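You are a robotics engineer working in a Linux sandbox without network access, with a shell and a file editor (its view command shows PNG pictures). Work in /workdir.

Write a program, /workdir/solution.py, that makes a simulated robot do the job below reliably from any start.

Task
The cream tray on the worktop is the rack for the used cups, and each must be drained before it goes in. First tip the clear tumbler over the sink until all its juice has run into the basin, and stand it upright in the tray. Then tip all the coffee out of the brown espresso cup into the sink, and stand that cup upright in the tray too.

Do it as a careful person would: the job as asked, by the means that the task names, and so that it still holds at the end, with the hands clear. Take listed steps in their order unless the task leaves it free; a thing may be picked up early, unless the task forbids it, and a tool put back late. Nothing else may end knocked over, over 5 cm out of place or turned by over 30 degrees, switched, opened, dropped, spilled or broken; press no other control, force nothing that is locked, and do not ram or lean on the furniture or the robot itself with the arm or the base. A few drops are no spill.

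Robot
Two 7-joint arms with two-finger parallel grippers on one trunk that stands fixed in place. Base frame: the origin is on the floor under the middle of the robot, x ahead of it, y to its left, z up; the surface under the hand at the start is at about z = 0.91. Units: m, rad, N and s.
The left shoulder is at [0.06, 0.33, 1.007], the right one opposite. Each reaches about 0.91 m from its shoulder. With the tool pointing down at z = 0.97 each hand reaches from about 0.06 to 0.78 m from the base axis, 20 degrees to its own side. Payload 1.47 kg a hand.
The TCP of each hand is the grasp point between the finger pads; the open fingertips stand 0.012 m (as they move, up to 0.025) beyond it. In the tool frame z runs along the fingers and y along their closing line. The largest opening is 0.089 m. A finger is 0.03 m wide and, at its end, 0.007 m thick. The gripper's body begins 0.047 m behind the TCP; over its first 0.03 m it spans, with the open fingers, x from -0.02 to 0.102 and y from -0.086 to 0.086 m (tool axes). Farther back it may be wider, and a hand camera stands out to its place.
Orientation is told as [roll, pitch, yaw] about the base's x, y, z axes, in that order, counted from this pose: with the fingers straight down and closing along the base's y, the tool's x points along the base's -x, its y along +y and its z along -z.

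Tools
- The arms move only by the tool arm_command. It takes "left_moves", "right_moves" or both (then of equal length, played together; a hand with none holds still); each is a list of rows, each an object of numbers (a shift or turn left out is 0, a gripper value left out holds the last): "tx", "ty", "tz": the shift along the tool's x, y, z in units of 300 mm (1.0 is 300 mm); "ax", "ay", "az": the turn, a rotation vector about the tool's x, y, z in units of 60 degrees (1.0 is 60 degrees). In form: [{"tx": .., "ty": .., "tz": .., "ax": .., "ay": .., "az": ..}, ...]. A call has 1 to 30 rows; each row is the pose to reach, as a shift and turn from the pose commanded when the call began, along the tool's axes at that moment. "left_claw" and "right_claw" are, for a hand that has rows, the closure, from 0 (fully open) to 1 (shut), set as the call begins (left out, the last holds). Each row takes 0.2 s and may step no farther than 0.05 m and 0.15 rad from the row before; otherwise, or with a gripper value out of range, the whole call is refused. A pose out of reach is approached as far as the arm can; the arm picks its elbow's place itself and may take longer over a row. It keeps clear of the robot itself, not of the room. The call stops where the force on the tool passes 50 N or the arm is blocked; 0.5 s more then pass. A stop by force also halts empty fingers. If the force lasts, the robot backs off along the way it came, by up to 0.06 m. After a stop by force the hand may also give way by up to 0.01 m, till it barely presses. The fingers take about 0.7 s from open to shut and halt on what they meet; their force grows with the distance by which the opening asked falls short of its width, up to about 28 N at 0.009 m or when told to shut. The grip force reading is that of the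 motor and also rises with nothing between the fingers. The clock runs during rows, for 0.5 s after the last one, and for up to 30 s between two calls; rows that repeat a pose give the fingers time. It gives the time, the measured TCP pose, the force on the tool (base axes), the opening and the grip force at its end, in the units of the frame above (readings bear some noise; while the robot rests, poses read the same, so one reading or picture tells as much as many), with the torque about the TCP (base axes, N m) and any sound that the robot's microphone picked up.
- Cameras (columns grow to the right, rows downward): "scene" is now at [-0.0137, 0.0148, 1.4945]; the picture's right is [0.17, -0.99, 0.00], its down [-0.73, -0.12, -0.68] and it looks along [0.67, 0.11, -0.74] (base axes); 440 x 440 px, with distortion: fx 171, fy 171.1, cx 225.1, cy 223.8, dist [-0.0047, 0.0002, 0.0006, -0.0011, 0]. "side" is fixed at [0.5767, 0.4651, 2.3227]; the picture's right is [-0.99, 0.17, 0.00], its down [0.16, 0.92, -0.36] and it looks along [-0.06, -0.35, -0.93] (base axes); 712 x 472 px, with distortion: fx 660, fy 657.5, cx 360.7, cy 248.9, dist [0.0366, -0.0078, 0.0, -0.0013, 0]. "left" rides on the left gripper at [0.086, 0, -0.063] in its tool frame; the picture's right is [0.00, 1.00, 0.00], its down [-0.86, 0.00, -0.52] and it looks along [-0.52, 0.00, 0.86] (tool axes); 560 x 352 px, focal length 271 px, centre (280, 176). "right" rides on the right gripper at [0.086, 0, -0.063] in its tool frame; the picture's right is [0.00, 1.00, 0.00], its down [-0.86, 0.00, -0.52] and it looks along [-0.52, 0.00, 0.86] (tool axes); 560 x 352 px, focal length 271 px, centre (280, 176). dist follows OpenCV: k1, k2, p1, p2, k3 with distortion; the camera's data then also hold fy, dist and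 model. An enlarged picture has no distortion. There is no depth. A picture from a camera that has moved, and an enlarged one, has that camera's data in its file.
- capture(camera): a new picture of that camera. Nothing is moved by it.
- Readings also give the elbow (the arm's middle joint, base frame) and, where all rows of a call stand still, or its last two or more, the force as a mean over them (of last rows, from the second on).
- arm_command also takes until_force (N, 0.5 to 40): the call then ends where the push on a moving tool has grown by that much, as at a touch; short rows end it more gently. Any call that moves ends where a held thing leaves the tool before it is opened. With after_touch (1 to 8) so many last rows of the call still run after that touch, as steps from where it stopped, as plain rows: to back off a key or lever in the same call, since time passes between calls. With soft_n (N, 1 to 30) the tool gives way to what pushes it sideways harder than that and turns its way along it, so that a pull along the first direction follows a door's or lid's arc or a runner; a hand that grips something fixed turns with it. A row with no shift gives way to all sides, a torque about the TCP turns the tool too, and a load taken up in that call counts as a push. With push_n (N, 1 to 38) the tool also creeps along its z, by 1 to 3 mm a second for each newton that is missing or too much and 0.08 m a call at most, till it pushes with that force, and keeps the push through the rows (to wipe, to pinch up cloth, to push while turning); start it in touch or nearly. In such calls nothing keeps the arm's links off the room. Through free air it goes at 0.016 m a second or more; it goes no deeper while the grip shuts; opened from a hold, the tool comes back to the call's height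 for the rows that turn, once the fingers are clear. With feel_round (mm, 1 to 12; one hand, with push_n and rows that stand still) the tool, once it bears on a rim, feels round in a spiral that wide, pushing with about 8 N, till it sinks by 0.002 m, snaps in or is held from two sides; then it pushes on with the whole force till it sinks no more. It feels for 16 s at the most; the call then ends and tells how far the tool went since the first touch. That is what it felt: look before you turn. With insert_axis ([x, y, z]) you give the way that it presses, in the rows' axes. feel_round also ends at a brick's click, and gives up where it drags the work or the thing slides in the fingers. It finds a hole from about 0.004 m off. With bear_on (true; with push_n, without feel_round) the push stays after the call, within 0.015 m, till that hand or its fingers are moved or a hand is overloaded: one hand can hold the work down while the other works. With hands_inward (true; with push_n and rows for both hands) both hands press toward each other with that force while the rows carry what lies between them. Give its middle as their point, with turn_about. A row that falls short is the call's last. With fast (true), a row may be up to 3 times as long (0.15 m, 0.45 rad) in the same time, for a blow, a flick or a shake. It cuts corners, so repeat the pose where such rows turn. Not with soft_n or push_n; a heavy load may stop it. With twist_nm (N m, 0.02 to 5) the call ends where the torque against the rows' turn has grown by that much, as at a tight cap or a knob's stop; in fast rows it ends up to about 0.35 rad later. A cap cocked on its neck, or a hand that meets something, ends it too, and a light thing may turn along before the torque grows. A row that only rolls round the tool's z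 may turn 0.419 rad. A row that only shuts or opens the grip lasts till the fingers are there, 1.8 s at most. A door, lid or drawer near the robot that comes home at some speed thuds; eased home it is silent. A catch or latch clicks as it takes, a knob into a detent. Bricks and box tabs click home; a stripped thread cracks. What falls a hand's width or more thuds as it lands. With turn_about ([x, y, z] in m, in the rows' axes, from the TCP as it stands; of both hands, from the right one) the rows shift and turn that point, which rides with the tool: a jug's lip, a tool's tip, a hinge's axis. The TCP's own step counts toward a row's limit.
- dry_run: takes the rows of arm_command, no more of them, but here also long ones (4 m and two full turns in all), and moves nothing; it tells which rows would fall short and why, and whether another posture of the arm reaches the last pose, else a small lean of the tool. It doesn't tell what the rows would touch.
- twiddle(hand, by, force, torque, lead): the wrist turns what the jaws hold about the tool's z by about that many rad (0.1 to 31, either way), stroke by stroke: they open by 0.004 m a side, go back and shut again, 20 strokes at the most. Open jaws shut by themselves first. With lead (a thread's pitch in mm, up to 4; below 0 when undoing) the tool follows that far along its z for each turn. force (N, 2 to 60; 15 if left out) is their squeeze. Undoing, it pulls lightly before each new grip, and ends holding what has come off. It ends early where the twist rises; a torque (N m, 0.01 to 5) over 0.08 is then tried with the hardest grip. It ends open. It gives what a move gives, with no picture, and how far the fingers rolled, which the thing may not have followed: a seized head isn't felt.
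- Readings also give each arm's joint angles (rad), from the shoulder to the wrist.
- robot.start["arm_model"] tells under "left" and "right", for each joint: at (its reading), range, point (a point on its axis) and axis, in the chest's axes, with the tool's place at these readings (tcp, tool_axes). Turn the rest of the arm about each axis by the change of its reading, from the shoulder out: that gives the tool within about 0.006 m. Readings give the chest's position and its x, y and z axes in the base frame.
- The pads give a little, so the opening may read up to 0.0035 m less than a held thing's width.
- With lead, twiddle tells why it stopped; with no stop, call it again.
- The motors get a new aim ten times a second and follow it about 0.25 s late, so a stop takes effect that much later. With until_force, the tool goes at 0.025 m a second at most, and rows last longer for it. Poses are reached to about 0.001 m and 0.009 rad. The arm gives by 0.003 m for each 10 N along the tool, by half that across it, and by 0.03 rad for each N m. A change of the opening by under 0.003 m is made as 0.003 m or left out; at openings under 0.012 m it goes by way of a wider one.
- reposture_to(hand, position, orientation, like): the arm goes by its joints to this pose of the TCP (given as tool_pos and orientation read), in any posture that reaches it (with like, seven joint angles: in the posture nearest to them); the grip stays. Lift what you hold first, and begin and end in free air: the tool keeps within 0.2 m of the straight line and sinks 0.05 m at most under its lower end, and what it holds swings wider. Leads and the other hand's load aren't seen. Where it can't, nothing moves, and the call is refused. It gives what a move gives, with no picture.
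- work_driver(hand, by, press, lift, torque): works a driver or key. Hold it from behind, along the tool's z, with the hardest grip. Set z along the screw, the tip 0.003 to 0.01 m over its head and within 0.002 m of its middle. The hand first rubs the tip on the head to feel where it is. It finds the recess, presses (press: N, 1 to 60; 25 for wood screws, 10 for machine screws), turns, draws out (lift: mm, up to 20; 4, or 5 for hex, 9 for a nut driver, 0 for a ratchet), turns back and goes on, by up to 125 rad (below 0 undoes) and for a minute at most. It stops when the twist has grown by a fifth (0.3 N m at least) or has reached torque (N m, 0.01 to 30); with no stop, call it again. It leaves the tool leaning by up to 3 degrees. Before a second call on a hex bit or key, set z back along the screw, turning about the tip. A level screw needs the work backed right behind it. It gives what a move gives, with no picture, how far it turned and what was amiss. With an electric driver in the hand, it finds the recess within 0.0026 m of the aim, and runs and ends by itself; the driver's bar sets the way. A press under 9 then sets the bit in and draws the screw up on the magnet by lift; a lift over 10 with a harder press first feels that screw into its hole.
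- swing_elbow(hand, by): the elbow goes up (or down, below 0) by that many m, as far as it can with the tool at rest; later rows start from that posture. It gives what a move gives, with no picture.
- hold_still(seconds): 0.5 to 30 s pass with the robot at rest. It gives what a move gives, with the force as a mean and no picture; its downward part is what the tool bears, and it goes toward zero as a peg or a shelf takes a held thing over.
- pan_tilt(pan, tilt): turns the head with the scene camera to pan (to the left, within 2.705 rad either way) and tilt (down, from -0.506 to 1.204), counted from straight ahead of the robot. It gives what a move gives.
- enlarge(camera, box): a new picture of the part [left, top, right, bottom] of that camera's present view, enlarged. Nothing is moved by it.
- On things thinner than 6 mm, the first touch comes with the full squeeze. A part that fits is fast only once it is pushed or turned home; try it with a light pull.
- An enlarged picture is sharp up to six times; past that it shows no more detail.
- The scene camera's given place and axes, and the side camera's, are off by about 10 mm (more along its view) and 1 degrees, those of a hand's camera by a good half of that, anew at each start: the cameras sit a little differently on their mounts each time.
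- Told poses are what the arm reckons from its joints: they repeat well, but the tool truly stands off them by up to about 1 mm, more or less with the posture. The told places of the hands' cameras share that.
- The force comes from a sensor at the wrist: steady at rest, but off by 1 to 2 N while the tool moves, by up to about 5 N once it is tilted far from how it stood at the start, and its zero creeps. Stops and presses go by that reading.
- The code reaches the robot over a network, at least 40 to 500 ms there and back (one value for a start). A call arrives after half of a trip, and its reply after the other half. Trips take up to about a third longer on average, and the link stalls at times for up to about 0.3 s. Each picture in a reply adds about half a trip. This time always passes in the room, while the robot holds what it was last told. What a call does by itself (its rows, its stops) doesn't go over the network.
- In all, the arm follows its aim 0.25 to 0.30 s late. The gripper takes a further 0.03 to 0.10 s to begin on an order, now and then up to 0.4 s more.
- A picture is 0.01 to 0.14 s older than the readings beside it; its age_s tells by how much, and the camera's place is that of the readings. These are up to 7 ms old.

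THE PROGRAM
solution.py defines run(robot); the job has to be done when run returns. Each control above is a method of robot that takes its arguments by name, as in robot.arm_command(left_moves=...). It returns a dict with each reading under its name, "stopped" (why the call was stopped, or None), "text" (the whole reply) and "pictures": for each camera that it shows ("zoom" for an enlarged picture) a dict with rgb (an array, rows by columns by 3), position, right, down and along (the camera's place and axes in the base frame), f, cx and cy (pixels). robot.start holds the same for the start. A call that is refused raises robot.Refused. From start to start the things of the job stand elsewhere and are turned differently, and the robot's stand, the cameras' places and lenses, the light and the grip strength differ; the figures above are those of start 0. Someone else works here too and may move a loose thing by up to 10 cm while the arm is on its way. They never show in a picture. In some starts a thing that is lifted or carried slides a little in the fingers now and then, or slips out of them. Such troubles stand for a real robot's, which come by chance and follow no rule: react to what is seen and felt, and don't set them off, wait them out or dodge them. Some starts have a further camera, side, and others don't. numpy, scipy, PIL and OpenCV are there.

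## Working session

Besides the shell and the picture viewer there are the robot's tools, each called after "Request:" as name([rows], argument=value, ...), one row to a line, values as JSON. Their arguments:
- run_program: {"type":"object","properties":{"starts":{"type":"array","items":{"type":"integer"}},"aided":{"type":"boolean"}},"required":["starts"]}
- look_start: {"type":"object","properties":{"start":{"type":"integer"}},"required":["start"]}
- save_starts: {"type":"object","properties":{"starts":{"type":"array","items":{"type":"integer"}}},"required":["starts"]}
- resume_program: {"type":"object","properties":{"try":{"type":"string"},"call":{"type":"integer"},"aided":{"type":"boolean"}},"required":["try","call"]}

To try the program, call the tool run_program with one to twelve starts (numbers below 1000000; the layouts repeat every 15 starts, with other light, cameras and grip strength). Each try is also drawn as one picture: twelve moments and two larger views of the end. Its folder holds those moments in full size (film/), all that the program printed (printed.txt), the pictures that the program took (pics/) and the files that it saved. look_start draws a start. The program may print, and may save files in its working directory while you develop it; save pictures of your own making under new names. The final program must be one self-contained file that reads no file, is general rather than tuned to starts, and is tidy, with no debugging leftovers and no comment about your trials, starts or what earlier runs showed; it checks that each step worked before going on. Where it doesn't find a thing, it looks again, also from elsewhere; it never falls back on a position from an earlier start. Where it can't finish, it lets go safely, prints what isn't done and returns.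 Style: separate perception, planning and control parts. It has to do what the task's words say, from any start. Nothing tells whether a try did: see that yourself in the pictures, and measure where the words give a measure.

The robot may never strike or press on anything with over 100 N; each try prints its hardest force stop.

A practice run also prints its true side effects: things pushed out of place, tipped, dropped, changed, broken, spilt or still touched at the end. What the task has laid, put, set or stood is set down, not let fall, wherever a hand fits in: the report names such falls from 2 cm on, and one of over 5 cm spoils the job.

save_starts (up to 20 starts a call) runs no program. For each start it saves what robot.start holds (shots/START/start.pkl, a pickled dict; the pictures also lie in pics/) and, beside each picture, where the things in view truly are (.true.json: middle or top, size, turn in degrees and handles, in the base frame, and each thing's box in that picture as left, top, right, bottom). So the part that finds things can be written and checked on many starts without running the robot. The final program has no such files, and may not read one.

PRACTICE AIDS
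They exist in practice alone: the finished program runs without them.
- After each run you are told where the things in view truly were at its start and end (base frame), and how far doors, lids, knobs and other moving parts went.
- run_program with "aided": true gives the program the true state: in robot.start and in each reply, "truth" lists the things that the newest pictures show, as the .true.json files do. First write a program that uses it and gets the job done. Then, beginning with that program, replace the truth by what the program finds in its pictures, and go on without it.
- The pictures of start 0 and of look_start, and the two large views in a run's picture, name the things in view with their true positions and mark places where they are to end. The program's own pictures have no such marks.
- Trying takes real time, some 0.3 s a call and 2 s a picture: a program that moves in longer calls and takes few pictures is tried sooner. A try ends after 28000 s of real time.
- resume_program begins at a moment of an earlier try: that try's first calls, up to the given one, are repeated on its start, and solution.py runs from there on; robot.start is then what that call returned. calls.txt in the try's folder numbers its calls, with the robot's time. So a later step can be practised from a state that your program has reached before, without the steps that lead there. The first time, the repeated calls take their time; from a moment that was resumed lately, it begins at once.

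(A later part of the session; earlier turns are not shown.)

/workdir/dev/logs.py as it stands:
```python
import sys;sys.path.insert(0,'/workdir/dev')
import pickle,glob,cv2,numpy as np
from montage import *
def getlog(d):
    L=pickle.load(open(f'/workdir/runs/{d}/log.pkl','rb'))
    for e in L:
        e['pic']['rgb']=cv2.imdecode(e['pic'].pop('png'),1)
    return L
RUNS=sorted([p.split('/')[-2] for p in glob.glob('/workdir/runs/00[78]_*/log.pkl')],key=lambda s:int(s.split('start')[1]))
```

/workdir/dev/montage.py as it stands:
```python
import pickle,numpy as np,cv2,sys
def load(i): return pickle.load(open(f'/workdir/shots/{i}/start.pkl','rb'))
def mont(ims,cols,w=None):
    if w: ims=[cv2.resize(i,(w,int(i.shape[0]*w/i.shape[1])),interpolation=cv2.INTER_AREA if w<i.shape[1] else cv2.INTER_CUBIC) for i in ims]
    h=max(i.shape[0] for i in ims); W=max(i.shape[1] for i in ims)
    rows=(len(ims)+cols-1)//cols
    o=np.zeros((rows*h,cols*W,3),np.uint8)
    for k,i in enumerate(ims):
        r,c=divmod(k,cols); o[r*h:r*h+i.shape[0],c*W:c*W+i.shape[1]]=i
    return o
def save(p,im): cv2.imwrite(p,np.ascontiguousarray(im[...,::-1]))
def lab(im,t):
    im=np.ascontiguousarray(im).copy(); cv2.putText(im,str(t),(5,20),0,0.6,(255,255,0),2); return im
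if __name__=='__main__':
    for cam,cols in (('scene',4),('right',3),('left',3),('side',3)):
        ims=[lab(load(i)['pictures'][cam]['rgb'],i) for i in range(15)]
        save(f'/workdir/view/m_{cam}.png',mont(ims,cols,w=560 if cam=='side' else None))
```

```bash
cd /workdir && tail -40 runs/010_start0/log.txt | cut -c1-220; grep -h LIQ runs/010_*/log.txt; grep -c CHANGE runs/010_*/log.txt; grep -c DOUBT runs/010_*/log.txt
```

```text
108.3 drain/carry [0.4943, 0.0159, 0.9706] F [2.3, -3.0, 0.6] g 0.0632 q [0.5, -0.0, 0.1, 2.4, -0.4, -0.1, 0.4]  
     #23 held [-0.3  0.  -1.2] 0.90
     #23   [ 0.696 -0.205  0.021] []
111.3 drain/carry [0.5545, 0.0766, 0.9631] F [0.3, -0.6, -1.7] g 0.0632 q [0.6, 0.2, 0.1, 2.1, 0.9, 0.1, -1.0]  
     #24 held [-0.3 -0.1 -1. ] 0.86
     #24   [ 0.696 -0.205  0.021] []
114.5 drain/carry [0.5545, 0.1537, 0.9866] F [0.2, -0.7, -1.8] g 0.0632 q [0.9, 0.4, -0.1, 1.9, 0.5, 0.2, -0.6]  
     #25 held [-0.3 -0.1 -1.1] 0.86
     #25   [ 0.696 -0.205  0.021] []
121.8 drain/tip [0.5624, 0.1872, 1.0437] F [0.0, -0.7, -1.8] g 0.0632 q [0.5, 0.4, 0.3, 1.9, -0.1, -0.4, -2.2]  
123.8 drain/tip [0.5495, 0.1839, 1.0776] F [0.1, -1.2, -1.8] g 0.0632 q [0.6, 0.5, 0.3, 2.0, -0.1, -0.8, -2.4]  
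125.7 drain/tip/wait [0.5492, 0.1842, 1.0774] F [0.1, -1.2, -1.8] g 0.0632 q [0.6, 0.5, 0.3, 2.0, -0.1, -0.8, -2.4]  
131.5 drain/tip [0.5549, 0.154, 0.9877] F [0.5, -0.7, -1.6] g 0.0632 q [0.9, 0.4, -0.1, 1.9, 0.5, 0.2, -0.5]  
     #26 held [-0.2  0.1 -1.2] 0.92
     #26   [ 0.696 -0.205  0.021] []
     LIQ espresso cup 0.273
134.8 stand_in_tray/carry [0.5596, 0.0723, 0.9668] F [0.6, -0.4, -1.3] g 0.0632 q [0.9, 0.2, -0.2, 2.1, 0.5, 0.0, -0.4]  
     #27 held [-0.1  0.1 -1.2] 0.89
     #27   [ 0.696 -0.205  0.021] []
137.8 stand_in_tray/carry [0.5919, -0.0057, 0.967] F [0.3, -0.5, -1.5] g 0.0632 q [1.0, 0.2, -0.4, 2.2, 0.4, -0.0, -0.3]  
     #28 held [-0.1  0.2 -1.2] 0.96
     #28   [ 0.696 -0.205  0.021] []
140.6 stand_in_tray/carry [0.6338, -0.0683, 0.9913] F [0.2, -0.4, -1.7] g 0.0632 q [1.2, 0.2, -0.8, 2.1, 0.3, 0.1, -0.1]  
     #29 held [-0.   0.1 -1.3] 0.96
     #29 CHANGE  [ 0.688 -0.205 -0.058] []
143.9 stand_in_tray/carry [0.6287, -0.1475, 1.0075] F [0.2, 0.0, -1.3] g 0.0632 q [1.7, 0.1, -1.4, 2.3, 0.0, 0.1, 0.2]  
     #30 held [ 0.1  0.2 -1.4] 0.94
     #30   [ 0.688 -0.203  0.015] [('tum', [0.752, -0.205])]
146.4 stand_in_tray/carry [0.6236, -0.2007, 1.0043] F [0.2, 0.1, -1.1] g 0.0632 q [1.9, 0.2, -1.7, 2.3, 0.0, 0.1, 0.2]  
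     #31 held [-0.   0.2 -1.4] 0.91
     #31   [ 0.688 -0.203  0.017] []
150.9 stand_in_tray/lower [0.6244, -0.2011, 0.9569] F [-0.2, -0.4, 0.0] g 0.0632 q [1.4, 0.2, -1.2, 2.4, 0.0, -0.1, 0.2] stopped in row 16 (right hand): the force on the tool changed by as much as was asked; the commande
     #32 held [-0.   0.2 -1.3] 0.92
     #32   [ 0.688 -0.204  0.024] []
153.5 stand_in_tray/release/grip [0.6245, -0.201, 0.9569] F [0.1, -0.2, -0.2] g 0.0889 q [1.4, 0.2, -1.2, 2.4, 0.0, -0.1, 0.2]  
155.4 stand_in_tray/release [0.5956, -0.2022, 1.0258] F [0.1, -0.2, -0.5] g 0.0889 q [2.4, 0.3, -2.1, 2.4, 0.2, 0.1, 0.1]  
     #33   [ 0.688 -0.204  0.018] [('esp', [0.629, -0.201])]
Stopped: the espresso cup was not found standing.
159.0 give_up/regroup [0.5955, -0.201, 1.2596] F [0.7, -0.4, -0.4] g 0.0889 q [2.5, 0.4, -2.4, 1.8, 0.2, 0.8, 0.0]  
162.7 reposture_to {'hand': 'right', 'position': [0.3303, -0.2201, 1.2597], 'orientation': [-0.0020000000000000018, 0.6070000000000002, -3.138], 'like': [0.415, -0.888, 0.098, 2.101, -0.199, 1.384, 0.475]} q [0.4, -0.9, 
     LIQ tumbler 0.020
     LIQ espresso cup 0.273
     LIQ tumbler 0.028
     LIQ espresso cup 0.354
     LIQ tumbler 0.063
     LIQ espresso cup 0.271
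     LIQ tumbler -0.052
     LIQ espresso cup 0.268
     LIQ tumbler 0.014
     LIQ espresso cup 0.336
     LIQ tumbler 0.013
     LIQ espresso cup 0.291
runs/010_start0/log.txt:3
runs/010_start1/log.txt:2
runs/010_start12/log.txt:2
runs/010_start13/log.txt:2
runs/010_start2/log.txt:3
runs/010_start3/log.txt:2
runs/010_start0/log.txt:1
runs/010_start1/log.txt:1
runs/010_start12/log.txt:1
runs/010_start13/log.txt:1
runs/010_start2/log.txt:1
runs/010_start3/log.txt:13
```

View /workdir/runs/010_start0/film.png

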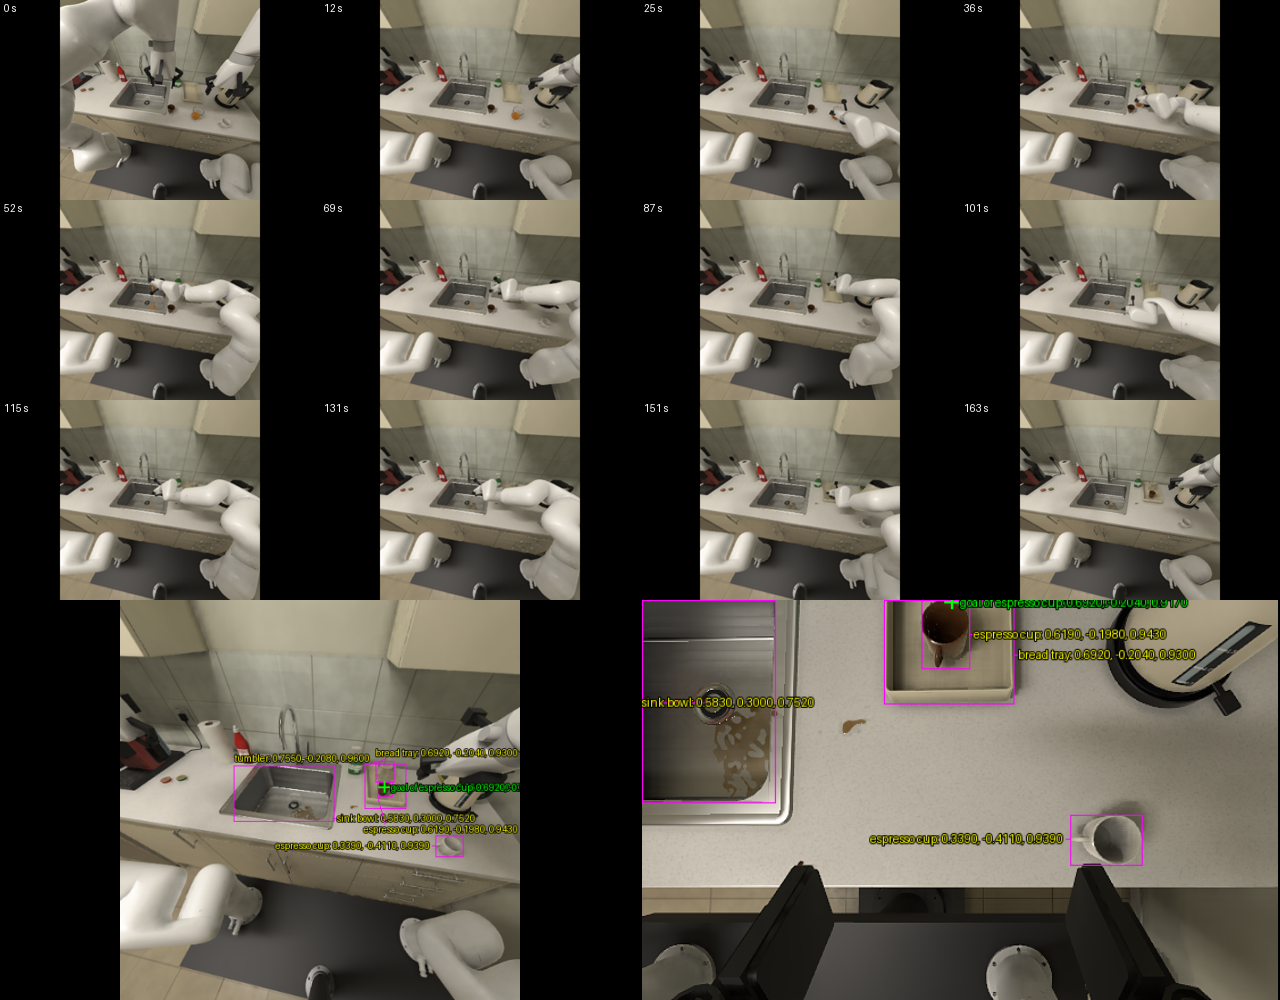

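```bash
cd /workdir && cat > dev/sheet.py <<'E'
from logs import *
d=sys.argv[1];L=getlog(d);idx=eval(sys.argv[2]) if len(sys.argv)>2 else range(len(L))
sc=float(sys.argv[3]) if len(sys.argv)>3 else 0.6
ims=[lab(cv2.resize(L[i]['pic']['rgb'],None,fx=sc,fy=sc,interpolation=cv2.INTER_AREA),f"{i} {L[i]['tag'][-28:]}") for i in idx]
save('/workdir/view/sheet.png',mont(ims,int(sys.argv[4]) if len(sys.argv)>4 else int(1700/(560*sc))))
E
python dev/sheet.py 010_start0 "[1,2,3,19,20,21]" 1 3; grep -v "^     #.*\[\]$" runs/010_start3/log.txt | cut -c1-170 | sed -n 1,400p | awk 'NR>50' | head -230
```

```text
     #23 held [ 2.1  0.2 -2.3] 0.98
     #23   [ 0.623 -0.102  0.64 ] [('esp', [0.389, -0.017])]
84.1 drain/carry [0.4096, -0.1459, 1.0941] F [-0.4, 0.1, -2.0] g 0.0775 q [0.1, -0.9, 0.4, 2.7, 0.2, 0.5, 0.2]  
     #24 held [ 2.1  0.4 -2.4] 0.96
     #24   [ 0.624 -0.101  0.628] [('esp', [0.389, -0.018])]
87.0 drain/carry [0.4613, -0.1038, 1.0305] F [-0.2, -0.1, -1.7] g 0.0775 q [0.0, -0.5, 0.5, 2.7, 0.2, 0.2, 0.2]  
     #25 held [0.4 0.1 2.2] 0.86
89.7 drain/carry [0.513, -0.0194, 1.0311] F [0.0, -0.3, -2.5] g 0.0775 q [-0.1, -0.2, 0.7, 2.4, -0.0, 0.1, 0.2]  
     #26 held [0.3 0.3 2.1] 0.88
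93.4 drain/carry/survey [0.5003, -0.2205, 1.2096] F [-0.1, 0.4, -2.0] g 0.0773 q [-0.2, -0.6, 0.4, 2.2, 0.1, 0.7, 0.2]  
96.2 drain/carry/survey [0.3305, -0.2185, 1.2609] F [0.2, 0.0, -1.8] g 0.0773 q [-0.1, -1.1, 0.3, 2.3, 0.1, 1.2, 0.2]  
     #28   [ 0.619 -0.105  0.644] [('esp', [0.389, -0.017])]
99.5 drain/carry [0.3723, -0.1867, 1.1775] F [-0.2, -0.2, -1.8] g 0.0773 q [0.1, -1.1, 0.2, 2.5, 0.2, 0.9, -0.0]  
     #29 held [2.  0.6 0.7] 0.86
     #29   [ 0.624 -0.101  0.639] [('esp', [0.389, -0.017])]
102.1 drain/carry [0.4094, -0.1456, 1.0962] F [-0.3, -0.1, -2.1] g 0.0773 q [0.2, -0.9, 0.3, 2.7, 0.3, 0.5, -0.1]  
     #30 held [2.  0.8 0.5] 0.90
     #30   [ 0.624 -0.1    0.63 ] [('esp', [0.389, -0.017])]
104.6 drain/carry [0.4589, -0.1044, 1.0316] F [0.0, -0.1, -2.1] g 0.0773 q [0.3, -0.5, 0.2, 2.7, 0.4, 0.2, -0.2]  
     #31 held [1.7 0.9 0.8] 0.86
107.4 drain/carry [0.5117, -0.0222, 1.0315] F [0.0, 0.0, -2.6] g 0.0773 q [0.3, -0.2, 0.3, 2.4, 0.3, 0.1, -0.3]  
     #32 held [ 3.2  2.4 -4.3] 0.96
110.6 drain/carry [0.5397, 0.0487, 0.9905] F [0.2, -0.3, -2.5] g 0.0773 q [0.4, 0.1, 0.3, 2.2, 0.1, 0.0, -0.1]  
     #33 held [1.6 1.4 0.6] 0.88
113.2 drain/carry [0.6043, 0.1124, 0.9909] F [0.0, -0.3, -2.7] g 0.0773 q [0.4, 0.4, 0.3, 1.8, 0.0, 0.2, -0.2]  
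     #34 held [1.4 1.5 0.6] 0.88
115.8 drain/carry [0.6067, 0.1952, 1.0116] F [-0.1, -0.3, -2.6] g 0.0773 q [0.6, 0.5, 0.2, 1.6, -0.1, 0.3, -0.1]  
     #35 held [1.3 1.6 0.7] 0.86
122.7 drain/tip [0.6237, 0.2369, 1.068] F [-0.6, -0.8, -2.1] g 0.0773 q [0.6, 0.7, 0.1, 1.5, -0.7, -0.2, -1.5]  
124.6 drain/tip [0.6045, 0.2351, 1.1008] F [-1.1, -1.1, -2.2] g 0.0773 q [1.0, 0.7, -0.5, 1.6, -0.3, -0.7, -1.8]  
126.4 drain/tip/wait [0.6045, 0.2351, 1.1008] F [-1.1, -1.1, -2.2] g 0.0773 q [1.0, 0.7, -0.5, 1.6, -0.3, -0.7, -1.8]  
132.0 drain/tip [0.6078, 0.1945, 1.0114] F [-0.1, -0.2, -2.2] g 0.0773 q [0.5, 0.6, 0.3, 1.5, -0.2, 0.3, -0.0]  
     #36 held [ 3.2  4.  -3.4] 0.89
     LIQ tumbler 0.013
135.1 stand_in_tray/carry [0.5871, 0.122, 0.9936] F [-0.2, 0.1, -1.8] g 0.0773 q [0.5, 0.4, 0.2, 1.9, -0.2, 0.1, 0.1]  
     #37 held [-0.  -0.1  0.1] 0.91
137.7 stand_in_tray/carry [0.6132, 0.0645, 1.0344] F [-0.2, 0.1, -1.7] g 0.0773 q [0.4, 0.3, 0.2, 1.9, -0.1, 0.2, 0.0]  
     #38 held [-0.  -0.1  0.1] 0.91
140.2 stand_in_tray/carry [0.6468, -0.0149, 1.0344] F [0.0, 0.1, -1.9] g 0.0773 q [0.3, 0.2, 0.2, 2.0, -0.1, 0.2, 0.1]  
     #39 held [-0.1 -0.1  0. ] 0.91
142.8 stand_in_tray/carry [0.6612, -0.0725, 1.0312] F [-0.1, -0.1, -1.7] g 0.0773 q [0.3, 0.2, 0.1, 2.0, -0.1, 0.2, 0.1]  
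     #40 held [-0.1 -0.   0.1] 0.89
147.0 stand_in_tray/lower [0.6615, -0.0722, 0.9825] F [0.0, -0.1, -0.6] g 0.0773 q [0.3, 0.2, 0.1, 2.1, -0.1, 0.0, 0.1] stopped in row 17 (right hand): the force on the t
     #41 held [-0.1 -0.   0. ] 0.89
148.9 stand_in_tray/release/grip [0.6615, -0.0722, 0.9823] F [-0.1, -0.1, 1.0] g 0.0883 q [0.3, 0.2, 0.1, 2.1, -0.1, 0.0, 0.1]  
150.8 stand_in_tray/release [0.6347, -0.0833, 1.0515] F [-0.1, 0.0, 0.9] g 0.0883 q [0.3, 0.1, 0.2, 2.1, -0.0, 0.2, 0.0]  
     #42   [ 0.621 -0.102  0.642] [('tum', [0.67, -0.069])]
153.8 take/approach [0.3604, -0.0327, 1.0159] F [0.0, -0.1, 1.0] g 0.0883 q [0.4, -0.7, 0.4, 2.8, -0.0, 0.2, 0.4]  
     #43   [ 0.625 -0.103  0.643] [('esp', [0.389, -0.016])]
156.0 take/approach [0.3679, -0.0397, 1.0218] F [-0.4, -0.2, 0.4] g 0.0883 q [0.9, -0.6, -0.1, 2.8, 0.0, 0.2, -0.1]  
     #44   [ 0.624 -0.103  0.642] [('esp', [0.389, -0.015])]
160.6 take [0.3867, -0.0187, 0.9523] F [-0.3, -0.3, 0.4] g 0.0883 q [1.1, -0.3, -0.3, 2.8, 0.1, -0.1, -0.2]  
     #45 held [-0.1  0.6 -1.5] 1.00
162.5 take/grip [0.3864, -0.0185, 0.9525] F [-0.4, -0.1, 0.6] g 0.0628 q [1.1, -0.3, -0.3, 2.8, 0.1, -0.1, -0.2]  
164.0 take [0.386, -0.0186, 0.9668] F [0.0, -0.4, -0.9] g 0.0628 q [1.0, -0.4, -0.3, 2.8, 0.1, -0.1, -0.2]  
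     #46 held [ 0.3  0.5 -1.4] 0.89
167.7 drain/carry [0.4599, 0.0281, 0.9692] F [-1.6, -1.2, 4.2] g 0.0628 q [1.4, -0.1, -0.6, 2.5, 0.2, -0.1, -0.2]  
     #47 held [ -2.1  -1.9 -18.4] 1.00
Trying again: the espresso cup slid in the fingers.
169.9 free_hand/lower [0.4604, 0.0283, 0.9693] F [0.4, 0.1, 1.1] g 0.0628 q [1.4, -0.1, -0.6, 2.5, 0.2, -0.1, -0.3] stopped in row 3 (right hand): the force on the tool c
     #48 held [-0.1 -0.  -0.1] 1.00
172.0 free_hand/release/grip [0.4588, 0.0277, 0.9693] F [-0.1, -0.3, 0.5] g 0.0888 q [1.3, -0.1, -0.6, 2.5, 0.2, -0.1, -0.2]  
173.8 free_hand/release [0.4384, 0.007, 1.0385] F [-0.1, -0.1, 0.3] g 0.0888 q [0.9, -0.3, -0.2, 2.5, -0.0, 0.1, -0.1]  
     #49   [ 0.621 -0.105  0.643] [('esp', [0.46, 0.028])]
177.8 regroup [0.3305, -0.2209, 1.2597] F [0.3, 0.6, 1.1] g 0.0888 q [0.5, -0.9, 0.1, 2.1, -0.3, 1.4, 0.6]  
178.6 survey [0.3305, -0.2194, 1.2599] F [0.1, 0.3, 1.1] g 0.0888 q [0.5, -0.9, 0.1, 2.1, -0.3, 1.4, 0.6]  
     #50   [ 0.624 -0.102  0.641] [('whi', [0.345, -0.368]), ('esp', [0.459, 0.026])]
181.0 survey [0.5004, -0.2201, 1.2108] F [0.0, 0.3, 1.5] g 0.0888 q [0.5, -0.6, -0.1, 2.2, -0.5, 0.8, 0.6]  
     #51   [ 0.623 -0.104  0.642] [('esp', [0.46, 0.026]), ('tum', [0.665, -0.073])]
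184.0 take/approach [0.4375, 0.0013, 1.0201] F [0.1, -0.4, 0.6] g 0.0888 q [1.1, -0.3, -0.4, 2.6, -0.2, 0.1, -0.0]  
     #52   [ 0.621 -0.105  0.647] [('esp', [0.46, 0.028])]
188.7 take [0.456, 0.0256, 0.9525] F [-0.1, -0.3, 0.7] g 0.0888 q [1.8, -0.1, -1.1, 2.6, 0.1, -0.1, -0.2]  
     #53 held [-0.4  1.1 -1.2] 1.00
190.6 take/grip [0.456, 0.0256, 0.9526] F [0.1, -0.2, 0.6] g 0.0628 q [1.8, -0.1, -1.1, 2.6, 0.1, -0.1, -0.2]  
192.0 take [0.4569, 0.0252, 0.9678] F [-0.2, -0.1, -0.7] g 0.0628 q [1.5, -0.1, -0.8, 2.5, 0.0, -0.1, -0.2]  
     #54 held [ 0.4  0.6 -1.1] 0.88
195.3 drain/carry [0.5438, 0.0701, 0.9667] F [0.1, -0.3, -0.5] g 0.0628 q [1.4, 0.3, -0.7, 2.2, 0.2, -0.0, 0.0]  
     #55 held [ 0.6  0.4 -1.1] 0.86
197.8 drain/carry [0.6119, 0.122, 0.9673] F [-0.4, 0.0, -0.6] g 0.0628 q [1.0, 0.5, -0.3, 1.8, 0.3, 0.1, -0.1]  
     #56 held [ 0.5  0.4 -0.9] 0.89
200.5 drain/carry [0.6046, 0.2035, 0.9884] F [-0.2, 0.0, -0.6] g 0.0628 q [0.8, 0.6, -0.1, 1.5, 0.3, 0.3, -0.4]  
     #57 held [ 0.3  0.5 -0.9] 0.88
207.5 drain/tip [0.6139, 0.235, 1.0448] F [-0.4, -0.7, -0.5] g 0.0623 q [0.7, 0.6, 0.1, 1.6, -0.3, -0.3, -1.9]  
209.3 drain/tip [0.5991, 0.2336, 1.0773] F [-0.9, -1.0, -0.4] g 0.0623 q [0.8, 0.7, -0.0, 1.6, -0.2, -0.7, -2.2]  
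211.1 drain/tip/wait [0.5992, 0.2335, 1.0771] F [-0.8, -1.0, -0.4] g 0.0623 q [0.8, 0.7, -0.0, 1.6, -0.2, -0.7, -2.2]  
216.7 drain/tip [0.6052, 0.2029, 0.9877] F [-0.2, -0.1, -0.3] g 0.0623 q [0.8, 0.6, -0.1, 1.5, 0.3, 0.3, -0.4]  
     #58 held [ 1.4  1.4 -0.8] 0.98
     LIQ espresso cup 0.291
219.7 stand_in_tray/carry [0.6051, 0.1202, 0.9672] F [-0.2, 0.0, -0.3] g 0.0623 q [0.7, 0.4, 0.1, 1.8, 0.4, 0.1, -0.5]  
     #59 held [ 1.5  1.4 -0.8] 0.98
222.2 stand_in_tray/carry [0.5456, 0.0559, 0.9679] F [-0.4, 0.2, 0.0] g 0.0623 q [0.7, 0.2, -0.0, 2.2, 0.4, -0.0, -0.4]  
     #60 held [ 1.6  1.2 -1. ] 0.96
224.7 stand_in_tray/carry [0.5163, -0.0148, 0.9947] F [-0.3, -0.1, 0.0] g 0.0623 q [0.7, -0.1, -0.1, 2.4, 0.3, 0.0, -0.3]  
     #61 held [ 1.7  1.1 -1. ] 0.98
227.3 stand_in_tray/carry [0.5497, -0.0884, 1.008] F [-0.1, -0.4, -0.2] g 0.0623 q [0.8, -0.1, -0.3, 2.4, 0.3, 0.1, -0.4]  
     #62 held [ 1.8  1.  -0.9] 0.98
     #62  DOUBT [ 0.623 -0.106  0.656] [('tum', [0.666, -0.069])]
230.8 stand_in_tray/carry/survey [0.4995, -0.2203, 1.2101] F [0.0, -0.8, -0.1] g 0.0616 q [0.3, -0.6, 0.0, 2.2, -0.3, 0.8, 0.5]  
     #63  DOUBT [ 0.623 -0.106  0.656] [('tum', [0.666, -0.074])]
233.6 stand_in_tray/carry/survey [0.3302, -0.2191, 1.2596] F [-0.1, 0.1, 0.5] g 0.0616 q [0.4, -1.0, 0.1, 2.3, -0.2, 1.2, 0.5]  
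     #64   [ 0.624 -0.102  0.645] [('tum', [0.66, -0.073])]
236.6 stand_in_tray/carry [0.3782, -0.2144, 1.1874] F [0.2, 0.3, 0.4] g 0.0616 q [0.4, -1.0, 0.1, 2.5, -0.2, 0.9, 0.4]  
     #65 held [1.7 0.9 3.7] 0.89
     #65   [ 0.624 -0.102  0.645] [('tum', [0.662, -0.073])]
239.0 stand_in_tray/carry [0.4268, -0.2136, 1.1139] F [0.2, 0.1, 0.5] g 0.0616 q [0.4, -0.9, -0.1, 2.7, -0.3, 0.6, 0.3]  
     #66 held [1.6 0.9 3.5] 0.93
241.6 stand_in_tray/carry [0.474, -0.2045, 1.0418] F [0.0, -0.1, 0.4] g 0.0616 q [0.4, -0.6, -0.2, 2.7, -0.3, 0.2, 0.2]  
     #67 held [1.5 1.1 3.5] 0.91
244.1 stand_in_tray/carry [0.5302, -0.1768, 1.0079] F [-0.1, 0.1, 0.2] g 0.0616 q [0.7, -0.3, -0.5, 2.6, -0.2, 0.1, 0.0]  
     #68 held [1.3 1.2 3.5] 0.93
246.5 stand_in_tray/carry [0.5718, -0.1401, 1.0045] F [0.0, -0.4, 0.0] g 0.0616 q [1.3, -0.2, -0.9, 2.4, 0.1, 0.1, -0.3]  
     #69 held [1.2 1.4 3.4] 0.93
     #69   [ 0.622 -0.102  0.626] [('tum', [0.667, -0.07])]
250.5 stand_in_tray/lower [0.5719, -0.1404, 0.954] F [0.2, -0.3, 0.6] g 0.0616 q [1.8, -0.2, -1.5, 2.5, 0.2, -0.1, -0.5] stopped in row 17 (right hand): the force on the 
     #70 held [1.1 1.3 3.6] 0.96
252.8 stand_in_tray/release/grip [0.5719, -0.1404, 0.954] F [0.1, -0.2, 0.9] g 0.0883 q [1.8, -0.2, -1.5, 2.5, 0.2, -0.1, -0.5]  
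254.6 stand_in_tray/release [0.547, -0.1549, 1.0239] F [0.0, 0.1, 0.6] g 0.0888 q [1.0, -0.3, -0.6, 2.5, -0.0, 0.1, -0.2]  
     #71  DOUBT [ 0.622 -0.102  0.626] [('esp', [0.578, -0.134]), ('tum', [0.667, -0.071])]
258.1 survey [0.4998, -0.2192, 1.21] F [0.0, 0.2, 1.1] g 0.0883 q [0.5, -0.6, -0.1, 2.2, -0.4, 0.8, 0.6]  
     #72   [ 0.623 -0.104  0.643] [('esp', [0.578, -0.135]), ('tum', [0.665, -0.073])]
```

View /workdir/view/sheet.png

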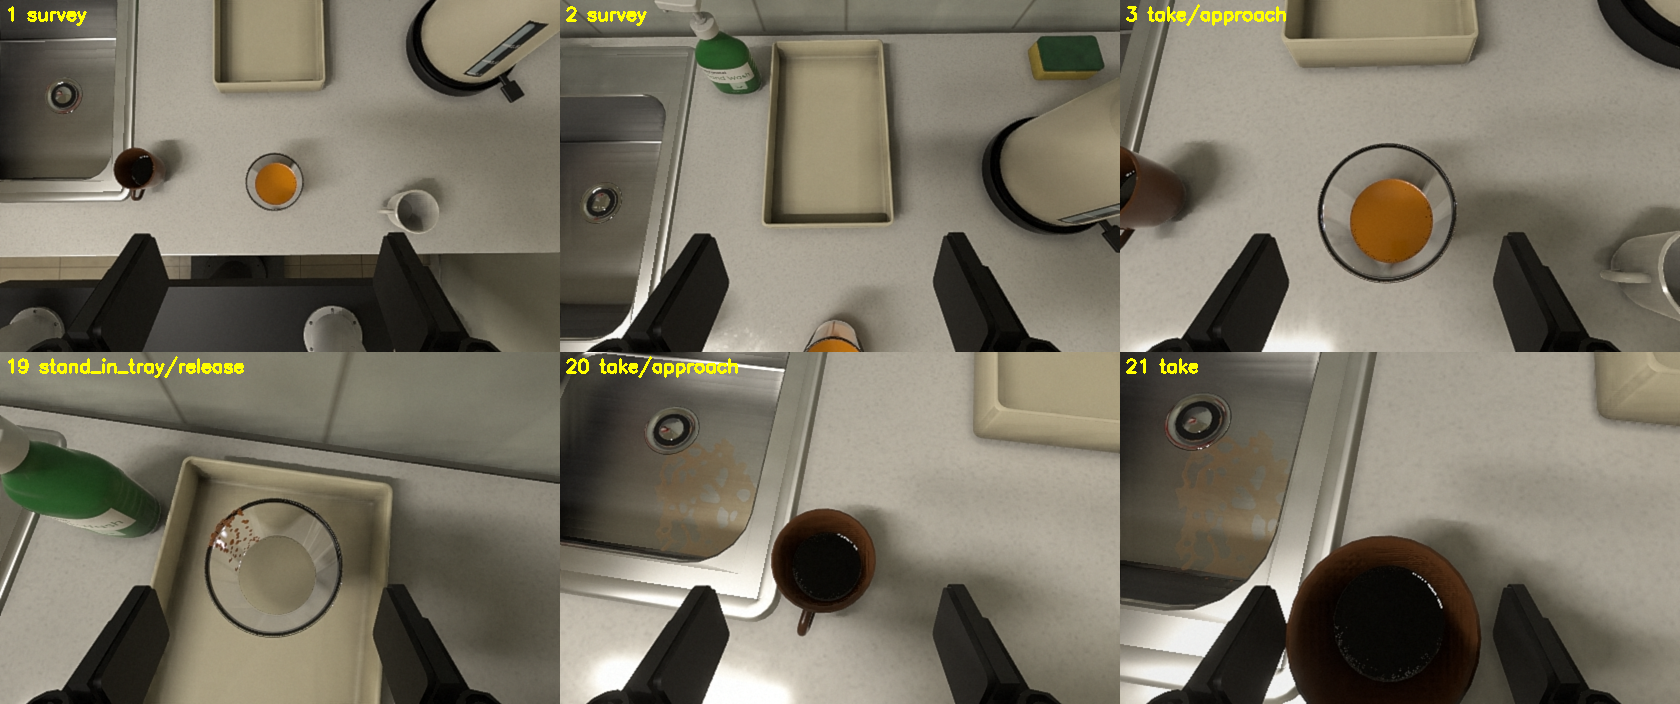

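```bash
cd /workdir && python dev/sheet.py 010_start0 "[22,23,24,25,26,27,28,29,33]" 1 3; sed -n '/take\/grip/,$p' runs/010_start0/log.txt | grep -v "#" | cut -c1-150 | tail -24; ls runs/010_start0/film runs/010_start0/pics | head -40
```

```text
91.4 stand_in_tray/release [0.7227, -0.2136, 1.0505] F [0.1, -0.3, -0.4] g 0.0889 q [0.3, 0.2, -0.1, 1.9, 0.1, 0.2, -0.1]  
95.5 take/approach [0.3715, -0.016, 1.0216] F [0.1, -0.7, -0.5] g 0.0889 q [0.6, -0.5, 0.3, 2.6, -0.8, 0.6, 1.3]  
100.9 take [0.404, -0.0057, 0.9521] F [0.2, -0.6, -0.4] g 0.0889 q [0.4, -0.2, 0.4, 2.5, -1.1, 0.4, 1.6]  
103.2 take/grip [0.404, -0.0052, 0.9523] F [0.0, -0.6, -0.4] g 0.0632 q [0.4, -0.2, 0.4, 2.5, -1.1, 0.4, 1.7]  
104.8 take [0.4041, -0.006, 0.9674] F [0.1, -0.4, -1.8] g 0.0632 q [0.4, -0.3, 0.4, 2.5, -1.0, 0.4, 1.6]  
108.3 drain/carry [0.4943, 0.0159, 0.9706] F [2.3, -3.0, 0.6] g 0.0632 q [0.5, -0.0, 0.1, 2.4, -0.4, -0.1, 0.4]  
111.3 drain/carry [0.5545, 0.0766, 0.9631] F [0.3, -0.6, -1.7] g 0.0632 q [0.6, 0.2, 0.1, 2.1, 0.9, 0.1, -1.0]  
114.5 drain/carry [0.5545, 0.1537, 0.9866] F [0.2, -0.7, -1.8] g 0.0632 q [0.9, 0.4, -0.1, 1.9, 0.5, 0.2, -0.6]  
121.8 drain/tip [0.5624, 0.1872, 1.0437] F [0.0, -0.7, -1.8] g 0.0632 q [0.5, 0.4, 0.3, 1.9, -0.1, -0.4, -2.2]  
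123.8 drain/tip [0.5495, 0.1839, 1.0776] F [0.1, -1.2, -1.8] g 0.0632 q [0.6, 0.5, 0.3, 2.0, -0.1, -0.8, -2.4]  
125.7 drain/tip/wait [0.5492, 0.1842, 1.0774] F [0.1, -1.2, -1.8] g 0.0632 q [0.6, 0.5, 0.3, 2.0, -0.1, -0.8, -2.4]  
131.5 drain/tip [0.5549, 0.154, 0.9877] F [0.5, -0.7, -1.6] g 0.0632 q [0.9, 0.4, -0.1, 1.9, 0.5, 0.2, -0.5]  
     LIQ espresso cup 0.273
134.8 stand_in_tray/carry [0.5596, 0.0723, 0.9668] F [0.6, -0.4, -1.3] g 0.0632 q [0.9, 0.2, -0.2, 2.1, 0.5, 0.0, -0.4]  
137.8 stand_in_tray/carry [0.5919, -0.0057, 0.967] F [0.3, -0.5, -1.5] g 0.0632 q [1.0, 0.2, -0.4, 2.2, 0.4, -0.0, -0.3]  
140.6 stand_in_tray/carry [0.6338, -0.0683, 0.9913] F [0.2, -0.4, -1.7] g 0.0632 q [1.2, 0.2, -0.8, 2.1, 0.3, 0.1, -0.1]  
143.9 stand_in_tray/carry [0.6287, -0.1475, 1.0075] F [0.2, 0.0, -1.3] g 0.0632 q [1.7, 0.1, -1.4, 2.3, 0.0, 0.1, 0.2]  
146.4 stand_in_tray/carry [0.6236, -0.2007, 1.0043] F [0.2, 0.1, -1.1] g 0.0632 q [1.9, 0.2, -1.7, 2.3, 0.0, 0.1, 0.2]  
150.9 stand_in_tray/lower [0.6244, -0.2011, 0.9569] F [-0.2, -0.4, 0.0] g 0.0632 q [1.4, 0.2, -1.2, 2.4, 0.0, -0.1, 0.2] stopped in row 16 (right hand
153.5 stand_in_tray/release/grip [0.6245, -0.201, 0.9569] F [0.1, -0.2, -0.2] g 0.0889 q [1.4, 0.2, -1.2, 2.4, 0.0, -0.1, 0.2]  
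155.4 stand_in_tray/release [0.5956, -0.2022, 1.0258] F [0.1, -0.2, -0.5] g 0.0889 q [2.4, 0.3, -2.1, 2.4, 0.2, 0.1, 0.1]  
Stopped: the espresso cup was not found standing.
159.0 give_up/regroup [0.5955, -0.201, 1.2596] F [0.7, -0.4, -0.4] g 0.0889 q [2.5, 0.4, -2.4, 1.8, 0.2, 0.8, 0.0]  
162.7 reposture_to {'hand': 'right', 'position': [0.3303, -0.2201, 1.2597], 'orientation': [-0.0020000000000000018, 0.6070000000000002, -3.138], 'like
runs/010_start0/film:
00_0s.png
01_12s.png
02_25s.png
03_36s.png
04_52s.png
05_69s.png
06_87s.png
07_101s.png
08_115s.png
09_131s.png
10_151s.png
11_163s.png

runs/010_start0/pics:
000_left.json
000_left.png
000_right.json
000_right.png
000_scene.json
000_scene.png
000_side.json
000_side.png
002_left.json
002_left.png
009_right.json
009_right.png
011_right.json
011_right.png
015_right.json
015_right.png
019_right.json
019_right.png
022_right.json
022_right.png
026_right.json
026_right.png
029_right.json
029_right.png
031_right.json
```

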